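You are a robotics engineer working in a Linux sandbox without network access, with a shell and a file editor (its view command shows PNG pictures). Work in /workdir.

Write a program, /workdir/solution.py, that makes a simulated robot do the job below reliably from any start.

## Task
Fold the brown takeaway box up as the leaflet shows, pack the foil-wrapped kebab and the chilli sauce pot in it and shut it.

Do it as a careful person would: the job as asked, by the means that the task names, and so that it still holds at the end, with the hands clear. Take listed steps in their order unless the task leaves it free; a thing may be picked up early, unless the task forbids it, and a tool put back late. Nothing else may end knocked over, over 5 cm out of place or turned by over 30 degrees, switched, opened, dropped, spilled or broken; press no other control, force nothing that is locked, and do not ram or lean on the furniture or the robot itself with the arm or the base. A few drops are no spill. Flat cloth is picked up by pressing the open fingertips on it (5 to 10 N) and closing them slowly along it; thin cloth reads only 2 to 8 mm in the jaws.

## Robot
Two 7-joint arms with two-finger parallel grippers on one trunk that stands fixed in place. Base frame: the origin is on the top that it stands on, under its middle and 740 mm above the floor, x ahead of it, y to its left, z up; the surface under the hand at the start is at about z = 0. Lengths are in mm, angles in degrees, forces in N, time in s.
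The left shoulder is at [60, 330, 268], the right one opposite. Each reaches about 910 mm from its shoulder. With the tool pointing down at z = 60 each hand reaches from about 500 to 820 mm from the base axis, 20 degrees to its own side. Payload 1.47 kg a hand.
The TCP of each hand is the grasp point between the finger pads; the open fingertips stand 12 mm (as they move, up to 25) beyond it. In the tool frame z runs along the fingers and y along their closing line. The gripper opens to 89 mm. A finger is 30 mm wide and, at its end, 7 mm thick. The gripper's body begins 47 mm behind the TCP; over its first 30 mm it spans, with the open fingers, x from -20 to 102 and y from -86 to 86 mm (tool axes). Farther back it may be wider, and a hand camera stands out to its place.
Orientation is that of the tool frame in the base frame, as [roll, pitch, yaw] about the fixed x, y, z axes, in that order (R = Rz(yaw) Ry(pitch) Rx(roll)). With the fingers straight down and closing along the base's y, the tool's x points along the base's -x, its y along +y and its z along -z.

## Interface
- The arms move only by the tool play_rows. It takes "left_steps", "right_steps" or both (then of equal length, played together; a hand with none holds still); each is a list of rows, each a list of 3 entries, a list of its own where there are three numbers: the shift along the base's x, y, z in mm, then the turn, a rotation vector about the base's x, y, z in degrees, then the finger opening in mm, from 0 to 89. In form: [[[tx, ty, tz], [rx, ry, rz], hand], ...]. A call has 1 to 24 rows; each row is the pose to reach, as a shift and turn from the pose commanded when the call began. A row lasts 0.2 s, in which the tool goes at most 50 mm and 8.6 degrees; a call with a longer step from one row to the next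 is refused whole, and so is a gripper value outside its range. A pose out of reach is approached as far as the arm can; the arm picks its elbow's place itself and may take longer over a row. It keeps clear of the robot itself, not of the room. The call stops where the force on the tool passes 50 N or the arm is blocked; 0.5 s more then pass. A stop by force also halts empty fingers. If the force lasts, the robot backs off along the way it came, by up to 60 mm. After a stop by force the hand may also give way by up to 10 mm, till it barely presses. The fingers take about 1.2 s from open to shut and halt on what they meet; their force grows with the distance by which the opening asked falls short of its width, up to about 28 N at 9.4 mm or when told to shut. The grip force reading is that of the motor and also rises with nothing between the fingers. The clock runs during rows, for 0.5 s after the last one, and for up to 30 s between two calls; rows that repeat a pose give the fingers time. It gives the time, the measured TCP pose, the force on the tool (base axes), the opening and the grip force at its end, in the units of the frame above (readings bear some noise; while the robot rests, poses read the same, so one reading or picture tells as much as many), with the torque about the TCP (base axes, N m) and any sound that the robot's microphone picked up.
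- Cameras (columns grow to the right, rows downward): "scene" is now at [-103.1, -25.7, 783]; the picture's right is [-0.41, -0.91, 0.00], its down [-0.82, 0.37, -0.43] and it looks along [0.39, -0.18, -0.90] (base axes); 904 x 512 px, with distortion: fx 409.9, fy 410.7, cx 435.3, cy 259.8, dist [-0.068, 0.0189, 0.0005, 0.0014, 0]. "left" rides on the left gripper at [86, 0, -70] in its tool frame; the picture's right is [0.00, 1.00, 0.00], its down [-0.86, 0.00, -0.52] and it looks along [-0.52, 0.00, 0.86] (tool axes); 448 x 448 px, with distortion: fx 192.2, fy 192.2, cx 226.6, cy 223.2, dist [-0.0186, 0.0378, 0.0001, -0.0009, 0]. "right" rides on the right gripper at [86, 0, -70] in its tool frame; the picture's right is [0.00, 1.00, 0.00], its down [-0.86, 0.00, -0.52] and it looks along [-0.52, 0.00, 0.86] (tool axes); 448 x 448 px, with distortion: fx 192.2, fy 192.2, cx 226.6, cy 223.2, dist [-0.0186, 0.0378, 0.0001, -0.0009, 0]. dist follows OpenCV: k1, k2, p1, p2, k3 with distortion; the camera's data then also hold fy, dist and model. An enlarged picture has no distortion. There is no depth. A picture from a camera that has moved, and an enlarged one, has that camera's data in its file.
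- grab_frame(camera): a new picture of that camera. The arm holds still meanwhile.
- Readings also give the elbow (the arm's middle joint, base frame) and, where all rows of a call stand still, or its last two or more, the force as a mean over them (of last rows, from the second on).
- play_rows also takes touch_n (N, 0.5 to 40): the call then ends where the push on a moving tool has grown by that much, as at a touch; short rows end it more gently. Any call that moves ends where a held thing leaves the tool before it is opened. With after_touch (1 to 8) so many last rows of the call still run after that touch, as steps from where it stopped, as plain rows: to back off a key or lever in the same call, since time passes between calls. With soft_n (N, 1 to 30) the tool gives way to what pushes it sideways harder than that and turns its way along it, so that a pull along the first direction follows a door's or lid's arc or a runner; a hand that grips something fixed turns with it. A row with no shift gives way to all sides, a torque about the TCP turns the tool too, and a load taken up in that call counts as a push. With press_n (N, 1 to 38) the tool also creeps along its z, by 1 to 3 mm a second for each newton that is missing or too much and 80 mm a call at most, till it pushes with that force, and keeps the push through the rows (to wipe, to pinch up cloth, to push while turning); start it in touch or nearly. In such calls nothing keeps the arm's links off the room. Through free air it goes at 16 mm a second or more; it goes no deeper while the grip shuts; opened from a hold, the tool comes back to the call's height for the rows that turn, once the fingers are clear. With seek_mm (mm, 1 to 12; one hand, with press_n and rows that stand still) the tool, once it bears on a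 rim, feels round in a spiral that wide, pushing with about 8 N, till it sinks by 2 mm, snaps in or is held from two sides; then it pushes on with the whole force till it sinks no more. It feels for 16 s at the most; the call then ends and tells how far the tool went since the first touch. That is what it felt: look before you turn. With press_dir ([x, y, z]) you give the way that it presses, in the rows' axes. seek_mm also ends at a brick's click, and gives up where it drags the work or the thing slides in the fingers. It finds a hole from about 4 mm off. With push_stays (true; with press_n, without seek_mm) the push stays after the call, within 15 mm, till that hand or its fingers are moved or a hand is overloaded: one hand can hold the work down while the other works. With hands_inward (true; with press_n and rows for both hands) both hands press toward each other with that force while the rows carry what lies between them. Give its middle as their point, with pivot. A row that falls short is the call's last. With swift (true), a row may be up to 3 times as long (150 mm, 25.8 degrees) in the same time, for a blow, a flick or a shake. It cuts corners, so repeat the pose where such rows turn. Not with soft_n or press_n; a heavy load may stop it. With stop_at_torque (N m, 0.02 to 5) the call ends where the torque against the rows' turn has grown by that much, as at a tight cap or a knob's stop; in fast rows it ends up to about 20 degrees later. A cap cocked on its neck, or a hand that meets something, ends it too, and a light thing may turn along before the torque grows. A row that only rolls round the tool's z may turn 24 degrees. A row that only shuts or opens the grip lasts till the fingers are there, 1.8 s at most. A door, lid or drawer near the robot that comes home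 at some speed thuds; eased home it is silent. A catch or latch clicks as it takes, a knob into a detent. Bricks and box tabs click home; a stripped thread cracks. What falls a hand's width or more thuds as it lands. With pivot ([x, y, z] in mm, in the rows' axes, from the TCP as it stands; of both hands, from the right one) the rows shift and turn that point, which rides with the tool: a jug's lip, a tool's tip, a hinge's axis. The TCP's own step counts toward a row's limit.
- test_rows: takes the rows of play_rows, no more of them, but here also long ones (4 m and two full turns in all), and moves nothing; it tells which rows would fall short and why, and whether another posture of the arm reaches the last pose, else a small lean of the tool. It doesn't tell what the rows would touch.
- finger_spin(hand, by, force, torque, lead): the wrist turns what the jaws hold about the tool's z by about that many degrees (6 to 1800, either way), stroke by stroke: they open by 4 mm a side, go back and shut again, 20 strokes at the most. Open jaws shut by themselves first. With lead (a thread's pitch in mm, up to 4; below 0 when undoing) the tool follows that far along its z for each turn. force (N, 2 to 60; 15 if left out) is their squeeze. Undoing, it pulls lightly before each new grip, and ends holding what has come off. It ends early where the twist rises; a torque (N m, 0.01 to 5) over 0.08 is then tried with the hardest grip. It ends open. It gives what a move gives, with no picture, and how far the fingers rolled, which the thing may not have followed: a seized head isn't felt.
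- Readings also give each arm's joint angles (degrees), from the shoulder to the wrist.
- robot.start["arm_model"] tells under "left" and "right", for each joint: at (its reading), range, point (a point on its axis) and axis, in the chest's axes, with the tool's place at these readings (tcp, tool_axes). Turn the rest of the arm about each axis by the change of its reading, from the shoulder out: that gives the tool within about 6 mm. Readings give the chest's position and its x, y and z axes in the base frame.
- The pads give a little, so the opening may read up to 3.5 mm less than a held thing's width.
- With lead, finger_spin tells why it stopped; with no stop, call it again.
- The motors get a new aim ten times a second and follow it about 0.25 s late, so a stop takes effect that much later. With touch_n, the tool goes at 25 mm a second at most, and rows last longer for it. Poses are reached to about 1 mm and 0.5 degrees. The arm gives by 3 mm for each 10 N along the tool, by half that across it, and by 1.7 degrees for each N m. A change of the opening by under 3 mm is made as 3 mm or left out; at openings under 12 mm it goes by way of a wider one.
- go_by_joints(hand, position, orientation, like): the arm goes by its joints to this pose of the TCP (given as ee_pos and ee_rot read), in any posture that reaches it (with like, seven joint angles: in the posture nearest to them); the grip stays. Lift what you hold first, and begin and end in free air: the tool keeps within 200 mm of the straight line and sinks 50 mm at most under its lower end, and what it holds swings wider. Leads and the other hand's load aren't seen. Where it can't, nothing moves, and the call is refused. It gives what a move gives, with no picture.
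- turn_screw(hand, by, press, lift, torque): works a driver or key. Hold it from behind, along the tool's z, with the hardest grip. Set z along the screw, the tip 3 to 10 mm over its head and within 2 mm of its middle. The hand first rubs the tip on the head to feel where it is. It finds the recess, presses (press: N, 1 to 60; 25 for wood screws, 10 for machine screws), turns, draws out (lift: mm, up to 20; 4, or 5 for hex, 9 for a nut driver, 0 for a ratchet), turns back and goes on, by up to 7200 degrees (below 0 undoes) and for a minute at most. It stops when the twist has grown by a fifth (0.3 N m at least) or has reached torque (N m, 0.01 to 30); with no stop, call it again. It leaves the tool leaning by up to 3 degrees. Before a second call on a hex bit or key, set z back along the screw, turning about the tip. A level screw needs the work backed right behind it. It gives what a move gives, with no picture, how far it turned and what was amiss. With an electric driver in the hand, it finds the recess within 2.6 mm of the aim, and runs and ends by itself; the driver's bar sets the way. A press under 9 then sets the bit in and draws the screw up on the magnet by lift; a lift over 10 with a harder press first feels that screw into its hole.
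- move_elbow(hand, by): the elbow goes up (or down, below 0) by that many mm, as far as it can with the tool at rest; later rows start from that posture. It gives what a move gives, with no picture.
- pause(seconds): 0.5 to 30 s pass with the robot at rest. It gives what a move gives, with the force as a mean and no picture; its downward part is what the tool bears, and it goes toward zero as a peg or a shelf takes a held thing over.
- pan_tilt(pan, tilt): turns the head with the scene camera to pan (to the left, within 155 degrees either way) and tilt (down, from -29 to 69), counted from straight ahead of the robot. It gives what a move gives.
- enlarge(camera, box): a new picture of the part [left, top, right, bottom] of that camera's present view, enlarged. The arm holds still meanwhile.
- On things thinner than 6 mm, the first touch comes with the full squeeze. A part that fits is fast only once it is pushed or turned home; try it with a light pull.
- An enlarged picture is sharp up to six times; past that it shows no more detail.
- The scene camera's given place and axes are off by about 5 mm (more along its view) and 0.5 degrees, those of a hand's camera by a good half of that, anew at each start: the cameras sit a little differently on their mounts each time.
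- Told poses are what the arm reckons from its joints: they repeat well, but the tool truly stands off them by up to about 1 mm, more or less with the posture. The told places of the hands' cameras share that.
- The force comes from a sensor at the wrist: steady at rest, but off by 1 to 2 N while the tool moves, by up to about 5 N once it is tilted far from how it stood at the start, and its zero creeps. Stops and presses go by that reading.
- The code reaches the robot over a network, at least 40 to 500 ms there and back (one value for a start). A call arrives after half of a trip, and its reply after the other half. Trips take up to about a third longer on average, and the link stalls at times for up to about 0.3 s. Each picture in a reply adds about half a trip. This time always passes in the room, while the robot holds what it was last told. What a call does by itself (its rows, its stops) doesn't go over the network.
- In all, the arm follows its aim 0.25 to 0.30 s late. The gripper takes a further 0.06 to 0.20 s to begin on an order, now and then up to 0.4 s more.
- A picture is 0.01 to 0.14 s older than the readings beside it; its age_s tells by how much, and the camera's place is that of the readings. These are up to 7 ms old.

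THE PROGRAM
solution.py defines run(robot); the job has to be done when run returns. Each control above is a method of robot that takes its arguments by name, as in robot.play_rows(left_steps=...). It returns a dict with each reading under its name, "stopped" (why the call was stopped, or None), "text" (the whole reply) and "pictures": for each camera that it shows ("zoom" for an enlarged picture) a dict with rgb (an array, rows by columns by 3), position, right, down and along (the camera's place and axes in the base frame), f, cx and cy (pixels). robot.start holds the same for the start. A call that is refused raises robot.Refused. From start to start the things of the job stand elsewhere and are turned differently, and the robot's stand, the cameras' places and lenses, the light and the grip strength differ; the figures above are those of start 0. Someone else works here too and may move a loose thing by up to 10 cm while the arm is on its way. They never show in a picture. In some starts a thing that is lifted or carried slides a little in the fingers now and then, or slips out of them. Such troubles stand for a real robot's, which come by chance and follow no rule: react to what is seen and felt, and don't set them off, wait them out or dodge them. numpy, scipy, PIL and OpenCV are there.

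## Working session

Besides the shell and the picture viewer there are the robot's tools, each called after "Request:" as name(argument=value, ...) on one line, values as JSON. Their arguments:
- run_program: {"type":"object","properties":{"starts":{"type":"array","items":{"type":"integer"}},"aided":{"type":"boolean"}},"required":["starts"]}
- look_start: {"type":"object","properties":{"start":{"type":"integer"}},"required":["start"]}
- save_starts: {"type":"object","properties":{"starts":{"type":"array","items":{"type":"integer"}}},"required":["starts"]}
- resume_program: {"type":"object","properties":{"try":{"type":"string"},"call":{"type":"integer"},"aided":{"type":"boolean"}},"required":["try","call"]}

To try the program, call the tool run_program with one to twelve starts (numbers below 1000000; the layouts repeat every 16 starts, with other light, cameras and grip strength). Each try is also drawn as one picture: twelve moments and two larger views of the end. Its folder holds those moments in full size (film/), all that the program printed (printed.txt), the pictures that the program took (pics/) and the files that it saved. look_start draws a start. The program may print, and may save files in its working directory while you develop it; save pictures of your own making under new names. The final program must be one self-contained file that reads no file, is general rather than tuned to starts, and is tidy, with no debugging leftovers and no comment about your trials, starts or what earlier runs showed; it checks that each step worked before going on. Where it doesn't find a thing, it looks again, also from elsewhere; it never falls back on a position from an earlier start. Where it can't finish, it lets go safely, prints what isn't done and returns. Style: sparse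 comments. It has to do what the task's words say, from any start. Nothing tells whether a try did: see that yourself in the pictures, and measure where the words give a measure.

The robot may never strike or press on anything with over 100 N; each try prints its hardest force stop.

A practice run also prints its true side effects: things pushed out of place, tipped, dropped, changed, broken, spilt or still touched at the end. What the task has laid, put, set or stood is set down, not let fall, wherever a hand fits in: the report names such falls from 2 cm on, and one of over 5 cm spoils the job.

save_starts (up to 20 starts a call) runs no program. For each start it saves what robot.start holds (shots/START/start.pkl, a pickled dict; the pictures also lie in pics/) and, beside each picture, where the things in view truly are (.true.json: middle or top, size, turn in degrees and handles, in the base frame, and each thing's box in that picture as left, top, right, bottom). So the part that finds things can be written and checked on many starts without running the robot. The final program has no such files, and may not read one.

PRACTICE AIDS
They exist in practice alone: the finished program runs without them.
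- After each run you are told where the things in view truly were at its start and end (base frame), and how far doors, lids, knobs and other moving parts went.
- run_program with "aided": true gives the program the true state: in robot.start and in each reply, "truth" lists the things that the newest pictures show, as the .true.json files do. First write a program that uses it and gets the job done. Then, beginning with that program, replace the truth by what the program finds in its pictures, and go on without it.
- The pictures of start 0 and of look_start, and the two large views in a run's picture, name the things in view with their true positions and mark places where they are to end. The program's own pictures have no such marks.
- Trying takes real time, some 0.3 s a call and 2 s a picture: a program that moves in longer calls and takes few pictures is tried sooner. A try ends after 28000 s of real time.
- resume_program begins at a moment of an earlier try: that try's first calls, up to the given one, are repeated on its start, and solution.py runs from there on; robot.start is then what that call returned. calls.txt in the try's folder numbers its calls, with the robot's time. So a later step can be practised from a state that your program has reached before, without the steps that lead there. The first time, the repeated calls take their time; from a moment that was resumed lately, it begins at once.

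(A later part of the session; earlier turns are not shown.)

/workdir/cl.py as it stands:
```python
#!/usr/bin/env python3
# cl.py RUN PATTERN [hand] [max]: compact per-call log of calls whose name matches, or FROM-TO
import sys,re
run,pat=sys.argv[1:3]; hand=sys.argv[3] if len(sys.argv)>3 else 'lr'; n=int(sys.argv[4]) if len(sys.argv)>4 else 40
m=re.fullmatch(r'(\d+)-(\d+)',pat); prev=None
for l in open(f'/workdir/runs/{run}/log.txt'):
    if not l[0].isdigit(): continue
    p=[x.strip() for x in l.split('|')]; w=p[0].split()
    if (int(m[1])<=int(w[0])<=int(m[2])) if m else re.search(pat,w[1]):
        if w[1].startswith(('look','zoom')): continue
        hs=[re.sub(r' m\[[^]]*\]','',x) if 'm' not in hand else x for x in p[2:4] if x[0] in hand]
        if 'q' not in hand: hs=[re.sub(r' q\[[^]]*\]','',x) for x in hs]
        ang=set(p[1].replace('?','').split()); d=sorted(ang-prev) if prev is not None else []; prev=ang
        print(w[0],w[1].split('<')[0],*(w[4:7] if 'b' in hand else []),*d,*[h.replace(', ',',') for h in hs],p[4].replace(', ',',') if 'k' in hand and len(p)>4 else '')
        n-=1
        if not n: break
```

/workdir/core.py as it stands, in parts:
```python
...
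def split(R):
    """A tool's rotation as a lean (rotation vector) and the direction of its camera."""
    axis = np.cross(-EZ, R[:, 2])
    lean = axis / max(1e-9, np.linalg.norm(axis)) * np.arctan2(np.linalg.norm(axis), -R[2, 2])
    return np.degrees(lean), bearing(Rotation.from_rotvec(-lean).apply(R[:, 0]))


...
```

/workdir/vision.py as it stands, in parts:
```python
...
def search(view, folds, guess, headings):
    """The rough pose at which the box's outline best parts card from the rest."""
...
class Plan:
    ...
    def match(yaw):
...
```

View /workdir/tmp/chk.png

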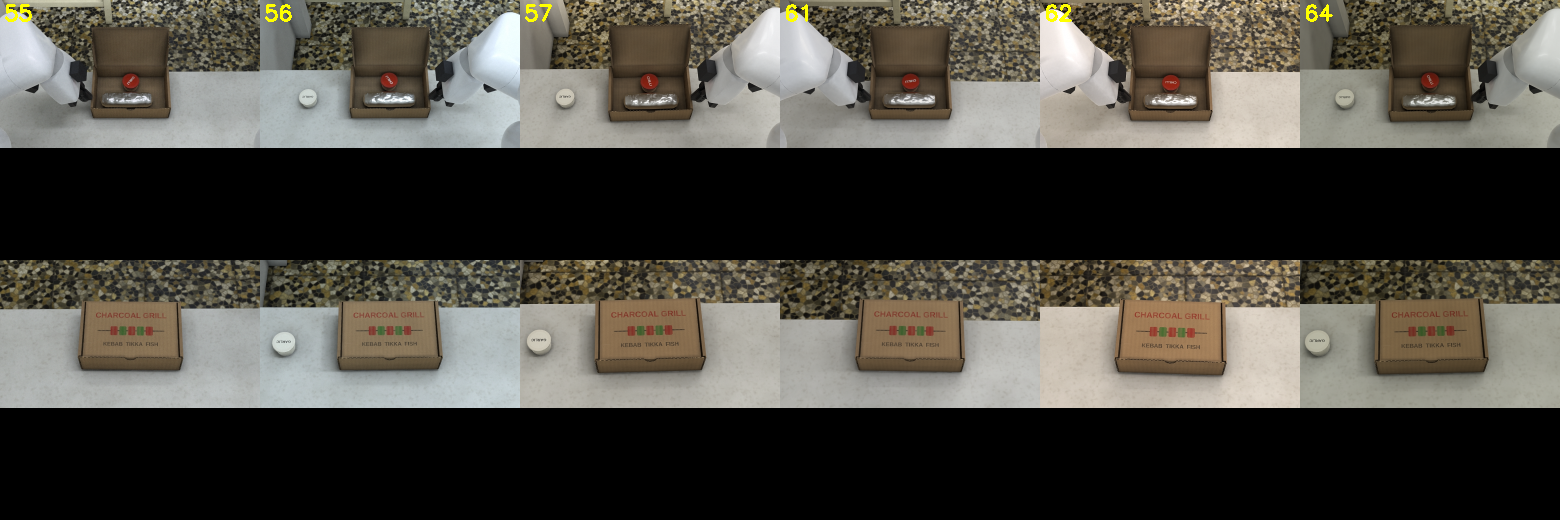

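```bash
cd /workdir && sed -n 1,110p runs/072_start56/calls.txt | awk '{printf "%s:%s:%s  ", $1,$2,substr($4,1,5)}' | fold -w 200; grep -n "def lift_front" -A62 steps.py
```

```text
1:1.3:pan_t  2:4.0:go_by  3:7.5:go_by  4:7.6:grab_  5:8.8:enlar  6:9.0:grab_  7:9.2:grab_  8:12.3:play_  9:13.4:pause  10:13.5:grab_  11:13.7:grab_  12:16.8:play_  13:16.9:grab_  14:28.9:grab_  15:29.
1:enlar  16:29.3:grab_  17:29.5:grab_  18:44.5:play_  19:46.7:go_by  20:46.8:test_  21:48.9:play_  22:50.0:pause  23:50.1:grab_  24:53.2:play_  25:55.5:play_  26:57.4:play_  27:60.9:play_  28:62.0:pla
y_  29:63.0:play_  30:65.2:go_by  31:65.3:grab_  32:65.5:grab_  33:65.6:grab_  34:70.6:grab_  35:70.8:enlar  36:71.0:grab_  37:71.2:grab_  38:80.0:play_  39:83.5:go_by  40:83.6:test_  41:85.2:play_  4
2:87.1:play_  43:89.1:play_  44:90.6:play_  45:92.3:go_by  46:92.4:enlar  47:92.6:grab_  48:94.4:play_  49:97.2:play_  50:99.9:play_  51:101.4:play_  52:104.5:play_  53:105.5:play_  54:108.3:play_  55
:111.0:play_  56:112.5:play_  57:115.5:play_  58:117.4:play_  59:118.5:play_  60:121.7:play_  61:123.0:play_  62:126.0:play_  63:127.7:play_  64:129.6:play_  65:130.8:play_  66:132.2:play_  67:134.9:p
lay_  68:138.2:go_by  69:141.2:play_  70:144.9:go_by  71:145.0:grab_  72:145.2:enlar  73:145.4:grab_  74:145.5:grab_  75:156.3:go_by  76:156.5:test_  77:158.2:play_  78:159.9:play_  79:161.9:play_  80
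:163.6:go_by  81:163.7:enlar  82:163.9:grab_  83:165.8:play_  84:168.4:play_  85:171.3:play_  86:172.8:play_  87:175.8:play_  88:177.7:play_  89:178.8:play_  90:182.0:play_  91:183.3:play_  92:186.3:p
lay_  93:188.0:play_  94:189.8:play_  95:191.0:play_  96:192.1:play_  97:193.3:play_  98:195.5:go_by  99:200.2:go_by  100:200.3:enlar  101:200.5:grab_  102:206.0:play_  103:211.2:play_  104:216.5:play
_  105:221.5:play_  106:221.6:enlar  107:221.8:grab_  108:222.1:enlar  109:222.5:grab_  110:224.1:play_  51:def lift_front(b, f, hand, y):
52-    """Bends the front wall up until it stays off the table. Gives the place of its crease."""
53-    s = SIDE[hand]
54-    hinge = f.local(catch_edge(b, hand, f.at(147, y, 0), -f.R[:, 0])) - [15 + WALL, 0, 0]
55-
56-    def beside(radius, angle):
57-        return (f.at(*(hinge + [15 + radius * cos(angle), 0, radius * sin(angle)])),)
58-
59-    b.move(hand, *[beside(WALL - 2, angle) for angle in range(32, 49, 4)], step=8)
60-    b.move(hand, beside(72, 35), beside(80, 22))
61-    b.sync(hand)
62-    hinge[1] = s * 35
63-    b.move(hand, wall_pad(f, s, hinge, 95, 20, 10, 0))
64-    return hinge
65-
66-
67-def scoop_front(b, f, hand, hinge):
68-    s = SIDE[hand]
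69-    b.move(hand, *[wall_pad(f, s, hinge, r, a, 20, 55) for r, a in ((80, 22), (70, 4))])
70-    b.move(hand, *[wall_pad(f, s, hinge, r, a, 20, 55) for r, a in ((56, 6), (50, 15), (47, 30), (44, 45))], step=5)
71-    closing = ((40, 60, 35), (35, 67, 14), (35, 70, 0))
72-    b.move(hand, *[wall_pad(f, s, hinge, r, a, 20, opening) for r, a, opening in closing], step=5)
73-    pinch(b, hand, "front wall")
74-
75-
76-def hold_flap(b, f, hand):
77-    t = f.side(hand)
78-    b.swing(hand, f.at(0, t * 203, 110), f.tool(t * 90, 0, t * 14), 88)
79-    hold(b, hand, f.at(0, t * 203, 0), 26, soft_n=2)
80-
81-
82-def wall_pose(f, side, y, radius, angle, lean, reach=0.0, lean_y=0.0):
83-    """The finger's leading corner on the outside of the front (side 1) or back wall."""
84-    corner = f.at(side * (HALF_X + radius * cos(angle) + sin(angle)), y, 1 + radius * sin(angle) - cos(angle))
85-    R = f.R @ rot(EY, side * lean) @ rot(EX, -lean_y) @ down(180)
86-    return corner - side * 15 * R[:, 0] + reach * R[:, 2], R, 0
87-
88-
89-def crease_front(b, f, hand):
90-    y = -f.side(hand) * 45
91-    start = wall_pose(f, 1, y, 68, 22, 12)
92-    if b.grips(hand):
93-        b.move(hand, (None, None, 30), (None,), (None,))
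94-        p = b.pose(hand)[0]
95-        b.move(hand, (p + f.R @ [22, 0, 0], None, 50), (p + f.R @ [35, 0, 60],))
96-    b.move(hand, (start[0] + EZ * 90, start[1], 0), start)
97-    b.move(hand, *[wall_pose(f, 1, y, 50, a, 12) for a in (35, 50, 65, 80, 95)],
98-           *[wall_pose(f, 1, y, 50, a, 12 - (a - 95) * 0.2) for a in (110, 120, 130, 140)], step=10)
99-    b.move(hand, wall_pose(f, 1, y, 50, 153, 2), step=3)
100-    b.call("pause", seconds=14)
101-    b.move(hand, *[wall_pose(f, 1, y, 50, a, 5) for a in range(140, 60, -10)], step=10)
102-    b.shift(hand, EZ * 70)
103-
104-
105-def raise_back(b, f, hand):
106-    """Lifts the lid, and the back wall with it, by the tuck flap that overhangs the table."""
107-    lean_y = f.side(hand) * 20
108-    start = wall_pose(f, -1, 0, 250, 0, 12, 22, lean_y)
109-    b.move(hand, (f.at(-200, 0, 120), start[1], 0), (start[0] + EZ * 70,), start)
110-    if not b.touch(hand, f.R[:, 0] * 22, 1.5, 1.5):
111-        raise Failed("the finger did not meet the tuck flap")
112-    radius = -f.local(b.tip(hand) - 22 * start[1][:, 2] - 15 * start[1][:, 0])[0] - HALF_X
113-    b.move(hand, *[wall_pose(f, -1, 0, radius - 0.5 - min(a, 40) / 10, a, 12 + a / 3, 22, lean_y * (1 - a / 90))
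```

```bash
cd /workdir && sed -n 1,50p steps.py; ./mk.py end=3 && tail -3 solution.py
```

```text
def rest(b, hand, out=0):
    tip = np.array([360 + out, SIDE[hand] * 345, 300])
    if np.linalg.norm(b.pose(hand)[0] - tip) > 20:
        b.swing(hand, tip, down(0), twist=0)


def pinch(b, hand, what):
    b.move(hand, (None, None, min(20, b.opening[hand])), (None, None, 0), *[(None,)] * 4, step=5)
    if not b.grips(hand) or b.width(hand) > 5:
        raise Failed(f"the fingers missed the {what}")


def hold(b, hand, point, newtons, **options):
    b.move(hand, (point + EZ * 10,))
    if not b.touch(hand, -EZ * 20, 3, 2):
        raise Failed("there was nothing to hold down")
    b.press(hand, newtons, stays=True, **options)


def release(b, hand, *points):
    b.leave(hand, EZ * 15)
    b.move(hand, *[(point,) for point in points])
    rest(b, hand)


def catch_edge(b, hand, start, inward):
    """Lifts the flat front wall a little, by the friction of a finger on its edge. Gives the place of that finger."""
    for push in (6, 8, 10):
        b.move(hand, (start + EZ * 30,), (start + EZ * 9,))
        b.touch(hand, -EZ * 15, 2, 1)
        idle = b.force(hand)
        if not b.touch(hand, inward * 18, 4, 1):
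            break
        b.press(hand, push, inward)
        p = b.pose(hand)[0]
        b.move(hand, *[(p + inward * (WALL - np.sqrt(WALL ** 2 - z * z)) + EZ * z,) for z in range(2, 25, 2)],
               press_n=push, press_dir=inward.tolist())
        if (idle - b.force(hand)) @ inward > 2:
            return p
    raise Failed("the front wall could not be lifted")


def wall_pad(f, s, hinge, radius, angle, lean, opening):
    """The outer finger on the outside of the leaning front wall."""
    at = hinge + [radius * cos(angle) - opening / 2 * cos(lean), 0, radius * sin(angle) + opening / 2 * sin(lean)]
    return f.at(*at), f.tool(s * 90, lean), opening


        SAY(''.join(traceback.format_exc().splitlines(True)[-12:]))
    pickle.dump(states,open('states.pkl','wb')); open('log.txt','w').write('\n'.join(b.log))
    if SHOTS: pickle.dump(SHOTS,open('shots.pkl','wb'))
```

Request:
run_program(starts=[56], aided=true)

```text
start 56: the program ran to its end; ended at 184 s after 93 calls; force stops 0; side effects: tk box front is still touched; picture: runs/073_start56/film.png
truly, at the start (base frame, mm): brown takeaway box middle [217.0, -112.0, 1.0], turned 58.0 degrees; foil-wrapped kebab middle [285.0, -443.0, 15.0], turned 137.0 degrees; brown takeaway box inside top [213.0, -110.0, 2.0], turned 58.0 degrees; chilli sauce pot middle [171.0, 158.0, 14.0], turned -98.0 degrees; brown takeaway box right front ear middle [362.0, -53.0, 1.0], turned to -0.0 degrees (shut 90.0, open 0.0); brown takeaway box right inner wall middle [320.0, 53.0, 1.0], turned to 0.0 degrees (shut 90.0, open 0.0); brown takeaway box right wall top middle [303.0, 26.0, 1.0], turned to 0.0 degrees (shut 90.0, open 0.0); brown takeaway box right outer wall middle [286.0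, -1.0, 1.0], turned to 0.0 degrees (shut 90.0, open 0.0); brown takeaway box front wall middle [296.0, -161.0, 1.0], turned to 0.0 degrees (shut 90.0, open 0.0); garlic sauce pot middle [285.0, 190.0, 14.0], turned 90.0 degrees; brown takeaway box right back ear middle [206.0, 44.0, 1.0], turned to 0.0 degrees (shut 90.0, open 0.0); tea strainer middle [15.0, -965.0, 22.0], turned 90.0 degrees; brown takeaway box back wall middle [137.0, -63.0, 1.0], turned to -0.0 degrees (shut 90.0, open 0.0); brown takeaway box left front ear middle [228.0, -268.0, 1.0], turned to -0.0 degrees (shut 90.0, open 0.0); green teapot middle [125.0, -1040.0, 32.0], turned 100.0 degrees; brown takeaway box right lid wing middle [118.0, 85.0, 1.0], turned to 0.0 degrees (shut 90.0, open 0.0)
truly, at the end (base frame, mm): brown takeaway box middle [294.0, -82.0, 1.0], turned -90.0 degrees; foil-wrapped kebab middle [283.0, -458.0, 15.0], turned 180.0 degrees; brown takeaway box inside top [298.0, -82.0, 2.0], turned -90.0 degrees; chilli sauce pot middle [171.0, 158.0, 14.0], turned -98.0 degrees; brown takeaway box front wall middle [220.0, -82.0, 29.0], turned to 68.9 degrees (shut 90.0, open 0.0); brown takeaway box left front ear middle [221.0, 45.0, 28.0], turned to -0.0 degrees (shut 90.0, open 0.0); brown takeaway box left outer wall middle [294.0, 49.0, 1.0], turned to 0.1 degrees (shut 90.0, open 0.0); brown takeaway box left wall top middle [294.0, 82.0, 1.0], turned to -0.0 degrees (shut 90.0, open 0.0); brown takeaway box right front ear middle [220.0, -208.0, 28.0], turned to -0.0 degrees (shut 90.0, open 0.0); brown takeaway box left inner wall middle [294.0, 113.0, 1.0], turned to -0.0 degrees (shut 90.0, open 0.0); brown takeaway box back wall middle [388.0, -82.0, 1.0],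 turned to 0.2 degrees (shut 90.0, open 0.0); brown takeaway box right outer wall middle [294.0, -213.0, 1.0], turned to 0.0 degrees (shut 90.0, open 0.0); brown takeaway box left back ear middle [386.0, 45.0, 1.0], turned to 0.2 degrees (shut 90.0, open 0.0); brown takeaway box right wall top middle [294.0, -245.0, 1.0], turned to -0.0 degrees (shut 90.0, open 0.0); brown takeaway box right back ear middle [386.0, -209.0, 1.0], turned to 0.1 degrees (shut 90.0, open 0.0); garlic sauce pot middle [285.0, 190.0, 14.0], turned 90.0 degrees
truly, parts that move: brown takeaway box right front ear turns from 90 (shut) to 0 (open) degrees: -0 at the start, -0 to -0 on the way, -0 at the end; brown takeaway box right inner wall turns from 90 (shut) to 0 (open) degrees: 0 at the start, 0 to 0 on the way, -0 at the end; brown takeaway box right wall top turns from 90 (shut) to 0 (open) degrees: 0 at the start, 0 to 0 on the way, -0 at the end; brown takeaway box right outer wall turns from 90 (shut) to 0 (open) degrees: 0 at the start, 0 to 0.1 on the way, 0 at the end; brown takeaway box front wall turns from 90 (shut) to 0 (open) degrees: 0 at the start, 0 to 70 on the way, 68.9 at the end; brown takeaway box right back ear turns from 90 (shut) to 0 (open) degrees: 0 at the start, 0 to 0.1 on the way, 0.1 at the end; brown takeaway box back wall turns from 90 (shut) to 0 (open) degrees: -0 at the start, -0 to 0.2 on the way, 0.2 at the end; brown takeaway box left front ear turns from 90 (shut) to 0 (open) degrees: -0 at the start, -0 to -0 on the way, -0 at the end
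DONE #93 t183
```

```bash
cd /workdir && ls runs/072_start56/pics | grep png | head -30 | tr '\n' ' '; ./cl.py 073_start56 36-56 rb 22
```

```text
000_left.png 000_right.png 000_scene.png 005_scene.png 006_zoom.png 007_left.png 008_right.png 012_left.png 013_right.png 015_scene.png 016_scene.png 017_zoom.png 018_left.png 019_right.png 027_right.png 037_scene.png 038_left.png 039_right.png 040_scene.png 041_zoom.png 042_left.png 043_right.png 055_zoom.png 056_right.png 087_scene.png 088_zoom.png 089_left.png 090_right.png 098_zoom.png 099_right.png 36 swing 217.0 -112.2 -32.1 r [222,-165,300] f[-0.1,-0.3,-0.2] w70.3 
37 line_up 217.0 -112.2 -32.1 r [222,-165,300] f[-0.1,-0.3,-0.2] w70.3 
38 approach 216.8 -112.4 -32.0 r [222,-165,100] f[-0.2,-0.0,-0.1] w70.3 
39 pick 216.8 -112.4 -32.0 r [222,-165,100] f[-0.2,-0.0,0.0] w70.3 
41 close_on 216.8 -112.4 -32.0 r [221,-172,42] f[0.2,0.1,-0.2] w70.3 
42 close_on 216.8 -112.4 -32.0 r [220,-172,12] f[0.1,-0.1,0.0] w70.3 
43 close_on 216.8 -112.4 -32.0 r [222,-172,18] f[0.4,-0.3,0.2] w39.2 
44 bring 216.9 -112.3 -32.0 r [239,-258,22] f[0.2,0.0,-1.3] w39.2 
45 bring 216.9 -112.3 -32.0 r [239,-258,22] f[0.3,-0.1,-1.2] w39.2 
46 touch 216.9 -112.3 -32.0 r [239,-259,12] f[-0.2,0.1,-0.3] w39.2 
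47 bring 216.9 -112.3 -32.0 r [239,-259,11] f[0.0,0.0,-0.1] w47.9 
48 bring 216.9 -112.3 -32.0 r [240,-258,100] f[-0.0,-0.4,-0.4] w47.9 
49 swing 217.0 -112.2 -32.1 r [245,-121,299] f[0.2,-0.1,-0.4] w47.9 
54 grip 217.0 -112.2 -32.1 r [245,-121,300] f[0.2,-0.2,-0.2] w47.9 
55 swing 216.8 -112.4 -32.0 r [245,-122,300] f[0.2,-0.2,-0.4] w47.9 
56 line_up 216.8 -112.4 -32.0 r [245,-122,300] f[0.2,-0.2,-0.4] w47.9 
```

```bash
cd /workdir && python3 - <<'E'
import cv2,numpy as np
d='runs/072_start56/'
ims=[cv2.imread(d+p) for p in ('pics/055_zoom.png','pics/056_right.png','pics/088_zoom.png','pics/098_zoom.png','pics/099_right.png','film/03_104s.png')]
T=[]
for im in ims:
    h,w=im.shape[:2];k=500/max(h,w);im=cv2.resize(im,None,fx=k,fy=k,interpolation=cv2.INTER_AREA);t=np.zeros((420,500,3),np.uint8);im=im[:420];t[:im.shape[0],:im.shape[1]]=im;T.append(t)
cv2.imwrite('tmp/v.png',np.vstack([np.hstack(T[:3]),np.hstack(T[3:])]))
E
./cl.py 073_start56 60-82 rbk 24
```

```text
60 grip 217.0 -112.4 -31.8 r [244,-123,300] f[0.1,-0.2,-0.4] w0.0 f[283.0,-458.0,15.0] y180.0 t0 c[171.0,158.0,14.0] y-98.0 t0
61 swing 217.2 -112.6 -32.0 r [145,-25,130] f[0.1,-0.4,-0.3] w0.0 f[283.0,-458.0,15.0] y180.0 t0 c[171.0,158.0,14.0] y-98.0 t0
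64 catch_edge 217.2 -112.6 -32.0 r [147,-25,9] f[-0.0,-0.1,-0.2] w0.0 f[283.0,-458.0,15.0] y180.0 t0 c[171.0,158.0,14.0] y-98.0 t0
65 touch 217.2 -112.6 -32.0 r [146,-24,0] f[0.3,-0.3,0.7] w0.0 f[283.0,-458.0,15.0] y180.0 t0 c[171.0,158.0,14.0] y-98.0 t0
66 touch 217.2 -112.6 -32.0 r [139,-25,1] f[1.1,-0.4,-0.4] w0.0 f[283.0,-458.0,15.0] y180.0 t0 c[171.0,158.0,14.0] y-98.0 t0
67 press 217.2 -112.6 -32.0 r [139,-25,1] f[6.1,-1.3,0.0] w0.0 f[283.0,-458.0,15.0] y180.0 t0 c[171.0,158.0,14.0] y-98.0 t0
68 catch_edge 217.2 -112.6 -32.0 r [132,-24,24] f[-0.0,-0.4,-0.1] w0.0 f[283.0,-458.0,15.0] y180.0 t0 c[171.0,158.0,14.0] y-98.0 t0
69 catch_edge 217.2 -112.6 -32.0 r [147,-25,9] f[0.0,-0.2,-0.1] w0.0 f[283.0,-458.0,15.0] y180.0 t0 c[171.0,158.0,14.0] y-98.0 t0
70 touch 217.2 -112.8 -32.1 r [146,-25,0] f[0.3,-0.1,0.5] w0.0 f[283.0,-458.0,15.0] y180.0 t0 c[171.0,158.0,14.0] y-98.0 t0
71 touch 217.2 -113.2 -32.1 r [138,-25,0] f[1.0,-0.4,0.2] w0.0 f[283.0,-458.0,15.0] y180.0 t0 c[171.0,158.0,14.0] y-98.0 t0
72 press 217.2 -113.0 -32.0 r [138,-26,1] f[8.2,-3.5,0.5] w0.0 f[283.0,-458.0,15.0] y180.0 t0 c[171.0,158.0,14.0] y-98.0 t0
73 catch_edge 217.2 -113.0 -32.0 front=22 r [133,-25,24] f[6.1,-0.8,-0.3] w0.0 f[283.0,-458.0,15.0] y180.0 t0 c[171.0,158.0,14.0] y-98.0 t0
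74 lift_front 217.2 -113.0 -32.0 front=18 r [115,-26,43] f[0.2,0.0,0.1] w0.0 f[283.0,-458.0,15.0] y180.0 t0 c[171.0,158.0,14.0] y-98.0 t0
75 lift_front 217.2 -113.0 -32.0 r [150,-25,30] f[0.5,-0.5,0.0] w0.0 f[283.0,-458.0,15.0] y180.0 t0 c[171.0,158.0,14.0] y-98.0 t0
76 lift_front 217.2 -113.4 -32.0 r [153,-35,33] f[0.4,0.1,-0.2] w0.0 f[283.0,-458.0,15.0] y180.0 t0 c[171.0,158.0,14.0] y-98.0 t0
77 scoop_front 217.2 -113.4 -32.0 r [107,-35,13] f[-0.0,0.2,0.1] w55.2 f[283.0,-458.0,15.0] y180.0 t0 c[171.0,158.0,14.0] y-98.0 t0
78 scoop_front 217.2 -113.4 -32.0 front=51 r [69,-35,41] f[3.6,0.8,0.3] w56.0 f[283.0,-458.0,15.0] y180.0 t0 c[171.0,158.0,14.0] y-98.0 t0
79 scoop_front 217.2 -113.4 -32.0 front=70 r [76,-35,36] f[2.0,-0.2,2.4] w2.0 f[283.0,-458.0,15.0] y180.0 t0 c[171.0,158.0,14.0] y-98.0 t0
80 pinch 217.2 -113.4 -32.0 r [76,-36,34] f[2.2,-0.9,2.6] w2.0 f[283.0,-458.0,15.0] y180.0 t0 c[171.0,158.0,14.0] y-98.0 t0
81 leave 216.8 -112.6 -32.0 r [76,-36,34] f[0.8,-0.2,2.4] w2.0 f[283.0,-458.0,15.0] y180.0 t0 c[171.0,158.0,14.0] y-98.0 t0
82 leave 216.6 -112.6 -32.0 r [76,-36,34] f[0.2,0.1,0.1] w2.0 f[283.0,-458.0,15.0] y180.0 t0 c[171.0,158.0,14.0] y-98.0 t0
```

View /workdir/tmp/v.png

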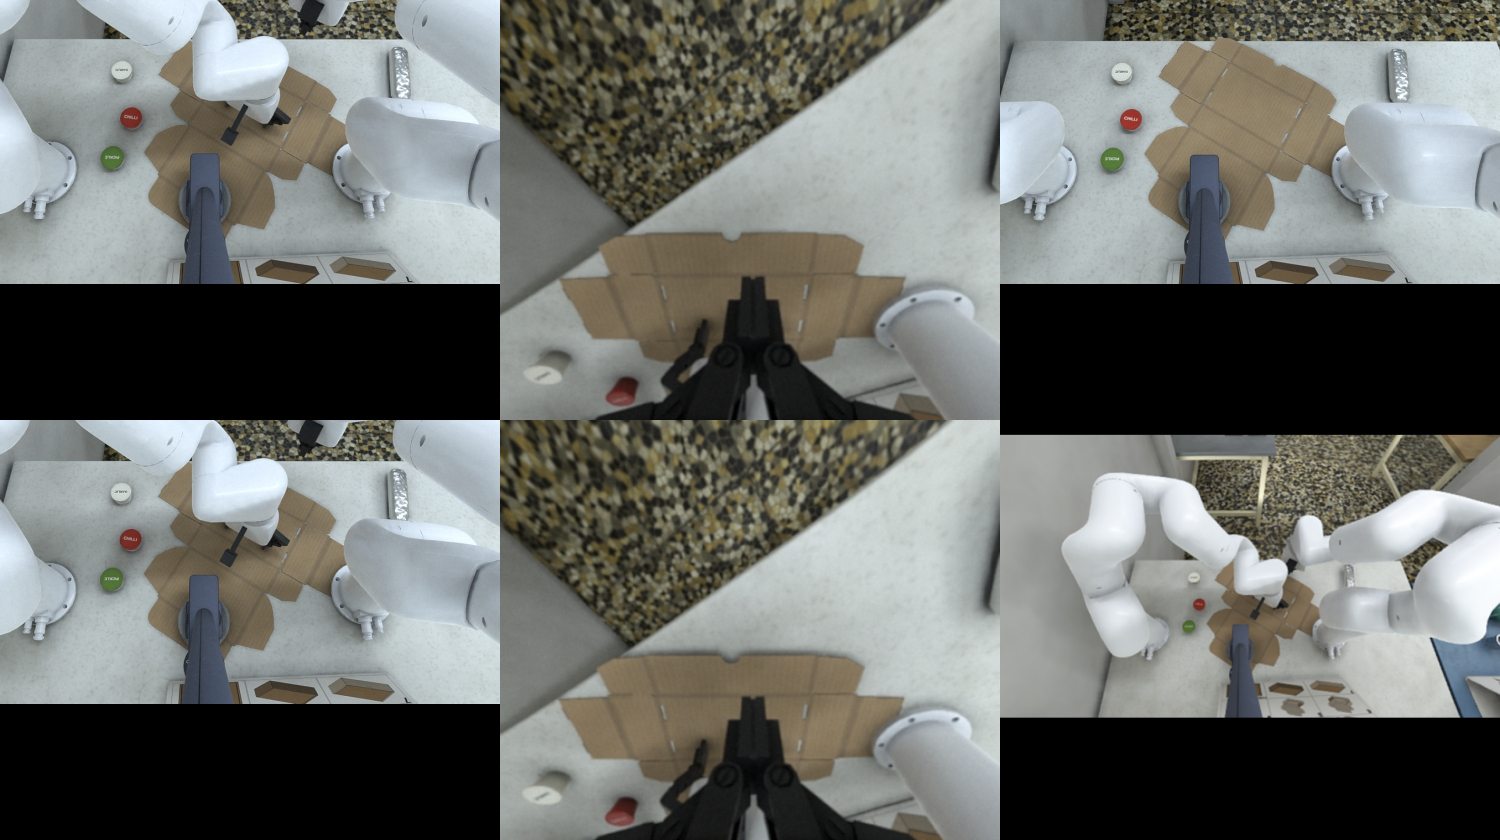

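```bash
cd /workdir && for d in runs/06[89]* runs/071* runs/073* runs/067*; do [ -f $d/log.txt ] && python3 - $d <<'E'
import sys,re
out=[]
for l in open(sys.argv[1]+'/log.txt'):
    m=re.match(r'(\d+) (\S+) t',l)
    if not m: continue
    n=m.group(2)
    if n.startswith(('catch_edge','lift_front','press<catch')):
        fr=re.search(r'front=(\S+)',l); parts=l.split(' | ')
        hs=[re.match(r'([lr]) \[(.*?)\] f\[(.*?)\]',p) for p in parts[2:4]]
        h=max(hs,key=lambda h:float(h.group(2).split(',')[0]))
        x,y,z=map(float,h.group(2).split(',')); f=list(map(float,h.group(3).split(',')))
        if z==9 or x>145: continue
        out.append('%s[%d,%d]%s f%.1f'%(n[0],x,z,fr.group(1) if fr else '-',f[0]))
print(sys.argv[1][5:],h.group(1),' '.join(out))
E
done
```

```text
068_start22 l p[138,2]- f7.1 c[130,24]- f0.1 p[138,2]- f8.8 c[133,25]26 f7.4 l[116,46]52 f5.0
068_start23 l p[138,1]- f5.0 c[135,25]15 f6.8 l[119,46]48 f6.5
068_start25 r p[138,1]- f5.7 c[129,24]- f0.1 p[138,1]- f8.3 c[132,25]26 f7.1 l[116,45]52 f4.2
068_start26 l p[139,1]- f5.5 c[136,25]17 f6.1 l[119,46]48 f5.6
068_start27 l p[138,1]- f6.5 c[135,25]16 f6.1 l[118,46]49 f5.1
068_start31 l p[138,1]- f5.6 c[135,24]16 f6.3 l[118,46]49 f5.6
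069_start17 l p[138,1]- f5.6 c[135,25]15 f5.4 l[118,45]47 f4.9
069_start18 l p[138,1]- f7.5 c[132,24]4 f0.3 p[138,2]6 f8.5 c[131,25]29 f5.7 l[115,44]54 f2.5
069_start19 l p[139,1]- f7.1 c[131,24]- f-0.4 p[139,2]- f8.5 c[133,25]26 f6.3 l[117,46]52 f4.2
069_start20 l p[138,2]- f5.4 c[134,25]19 f5.4 l[118,45]49 f3.4
069_start36 l p[138,2]- f5.2 c[135,25]18 f5.5 l[118,46]50 f3.9
071_start32 r p[139,2]- f6.1 c[136,25]15 f6.1 l[119,46]48 f5.4
071_start40 r p[138,1]- f5.8 c[133,24]24 f5.2 l[117,45]50 f5.5
071_start44 r p[139,1]- f6.3 c[133,24]- f-0.0 p[139,1]4 f8.7 c[133,25]27 f6.6 l[117,44]52 f2.4
071_start45 l p[138,2]- f6.3 c[135,25]16 f4.8 l[118,46]50 f4.3
071_start46 l p[139,2]- f4.9 c[135,26]17 f6.0 l[115,43]14 f-0.1
071_start48 r p[138,2]- f5.8 c[135,26]17 f6.0 l[118,46]49 f5.0
073_start56 r p[139,1]- f6.1 c[132,24]- f-0.0 p[138,1]- f8.2 c[133,24]22 f6.1 l[115,43]18 f0.2
067_start21 l p[137,1]- f6.0 c[134,25]16 f6.6 l[117,45]50 f5.2
067_start24 r p[138,1]- f6.2 c[134,24]24 f4.4 l[117,45]51 f5.1
067_start28 r p[138,1]- f5.9 c[130,24]- f-0.0 p[138,1]- f9.3 c[133,25]23 f5.8 l[118,46]48 f6.6
067_start29 l p[138,1]- f5.5 c[135,25]15 f5.0 l[118,45]48 f5.6Traceback (most recent call last):
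  File "<stdin>", line 14, in <module>
NameError: name 'h' is not defined
```

```bash
cd /workdir && ./mk.py final && cmp solution.py runs/072_start56/solution.py && echo same && cp solution.py tmp/final_072.py
```

```text
same
```

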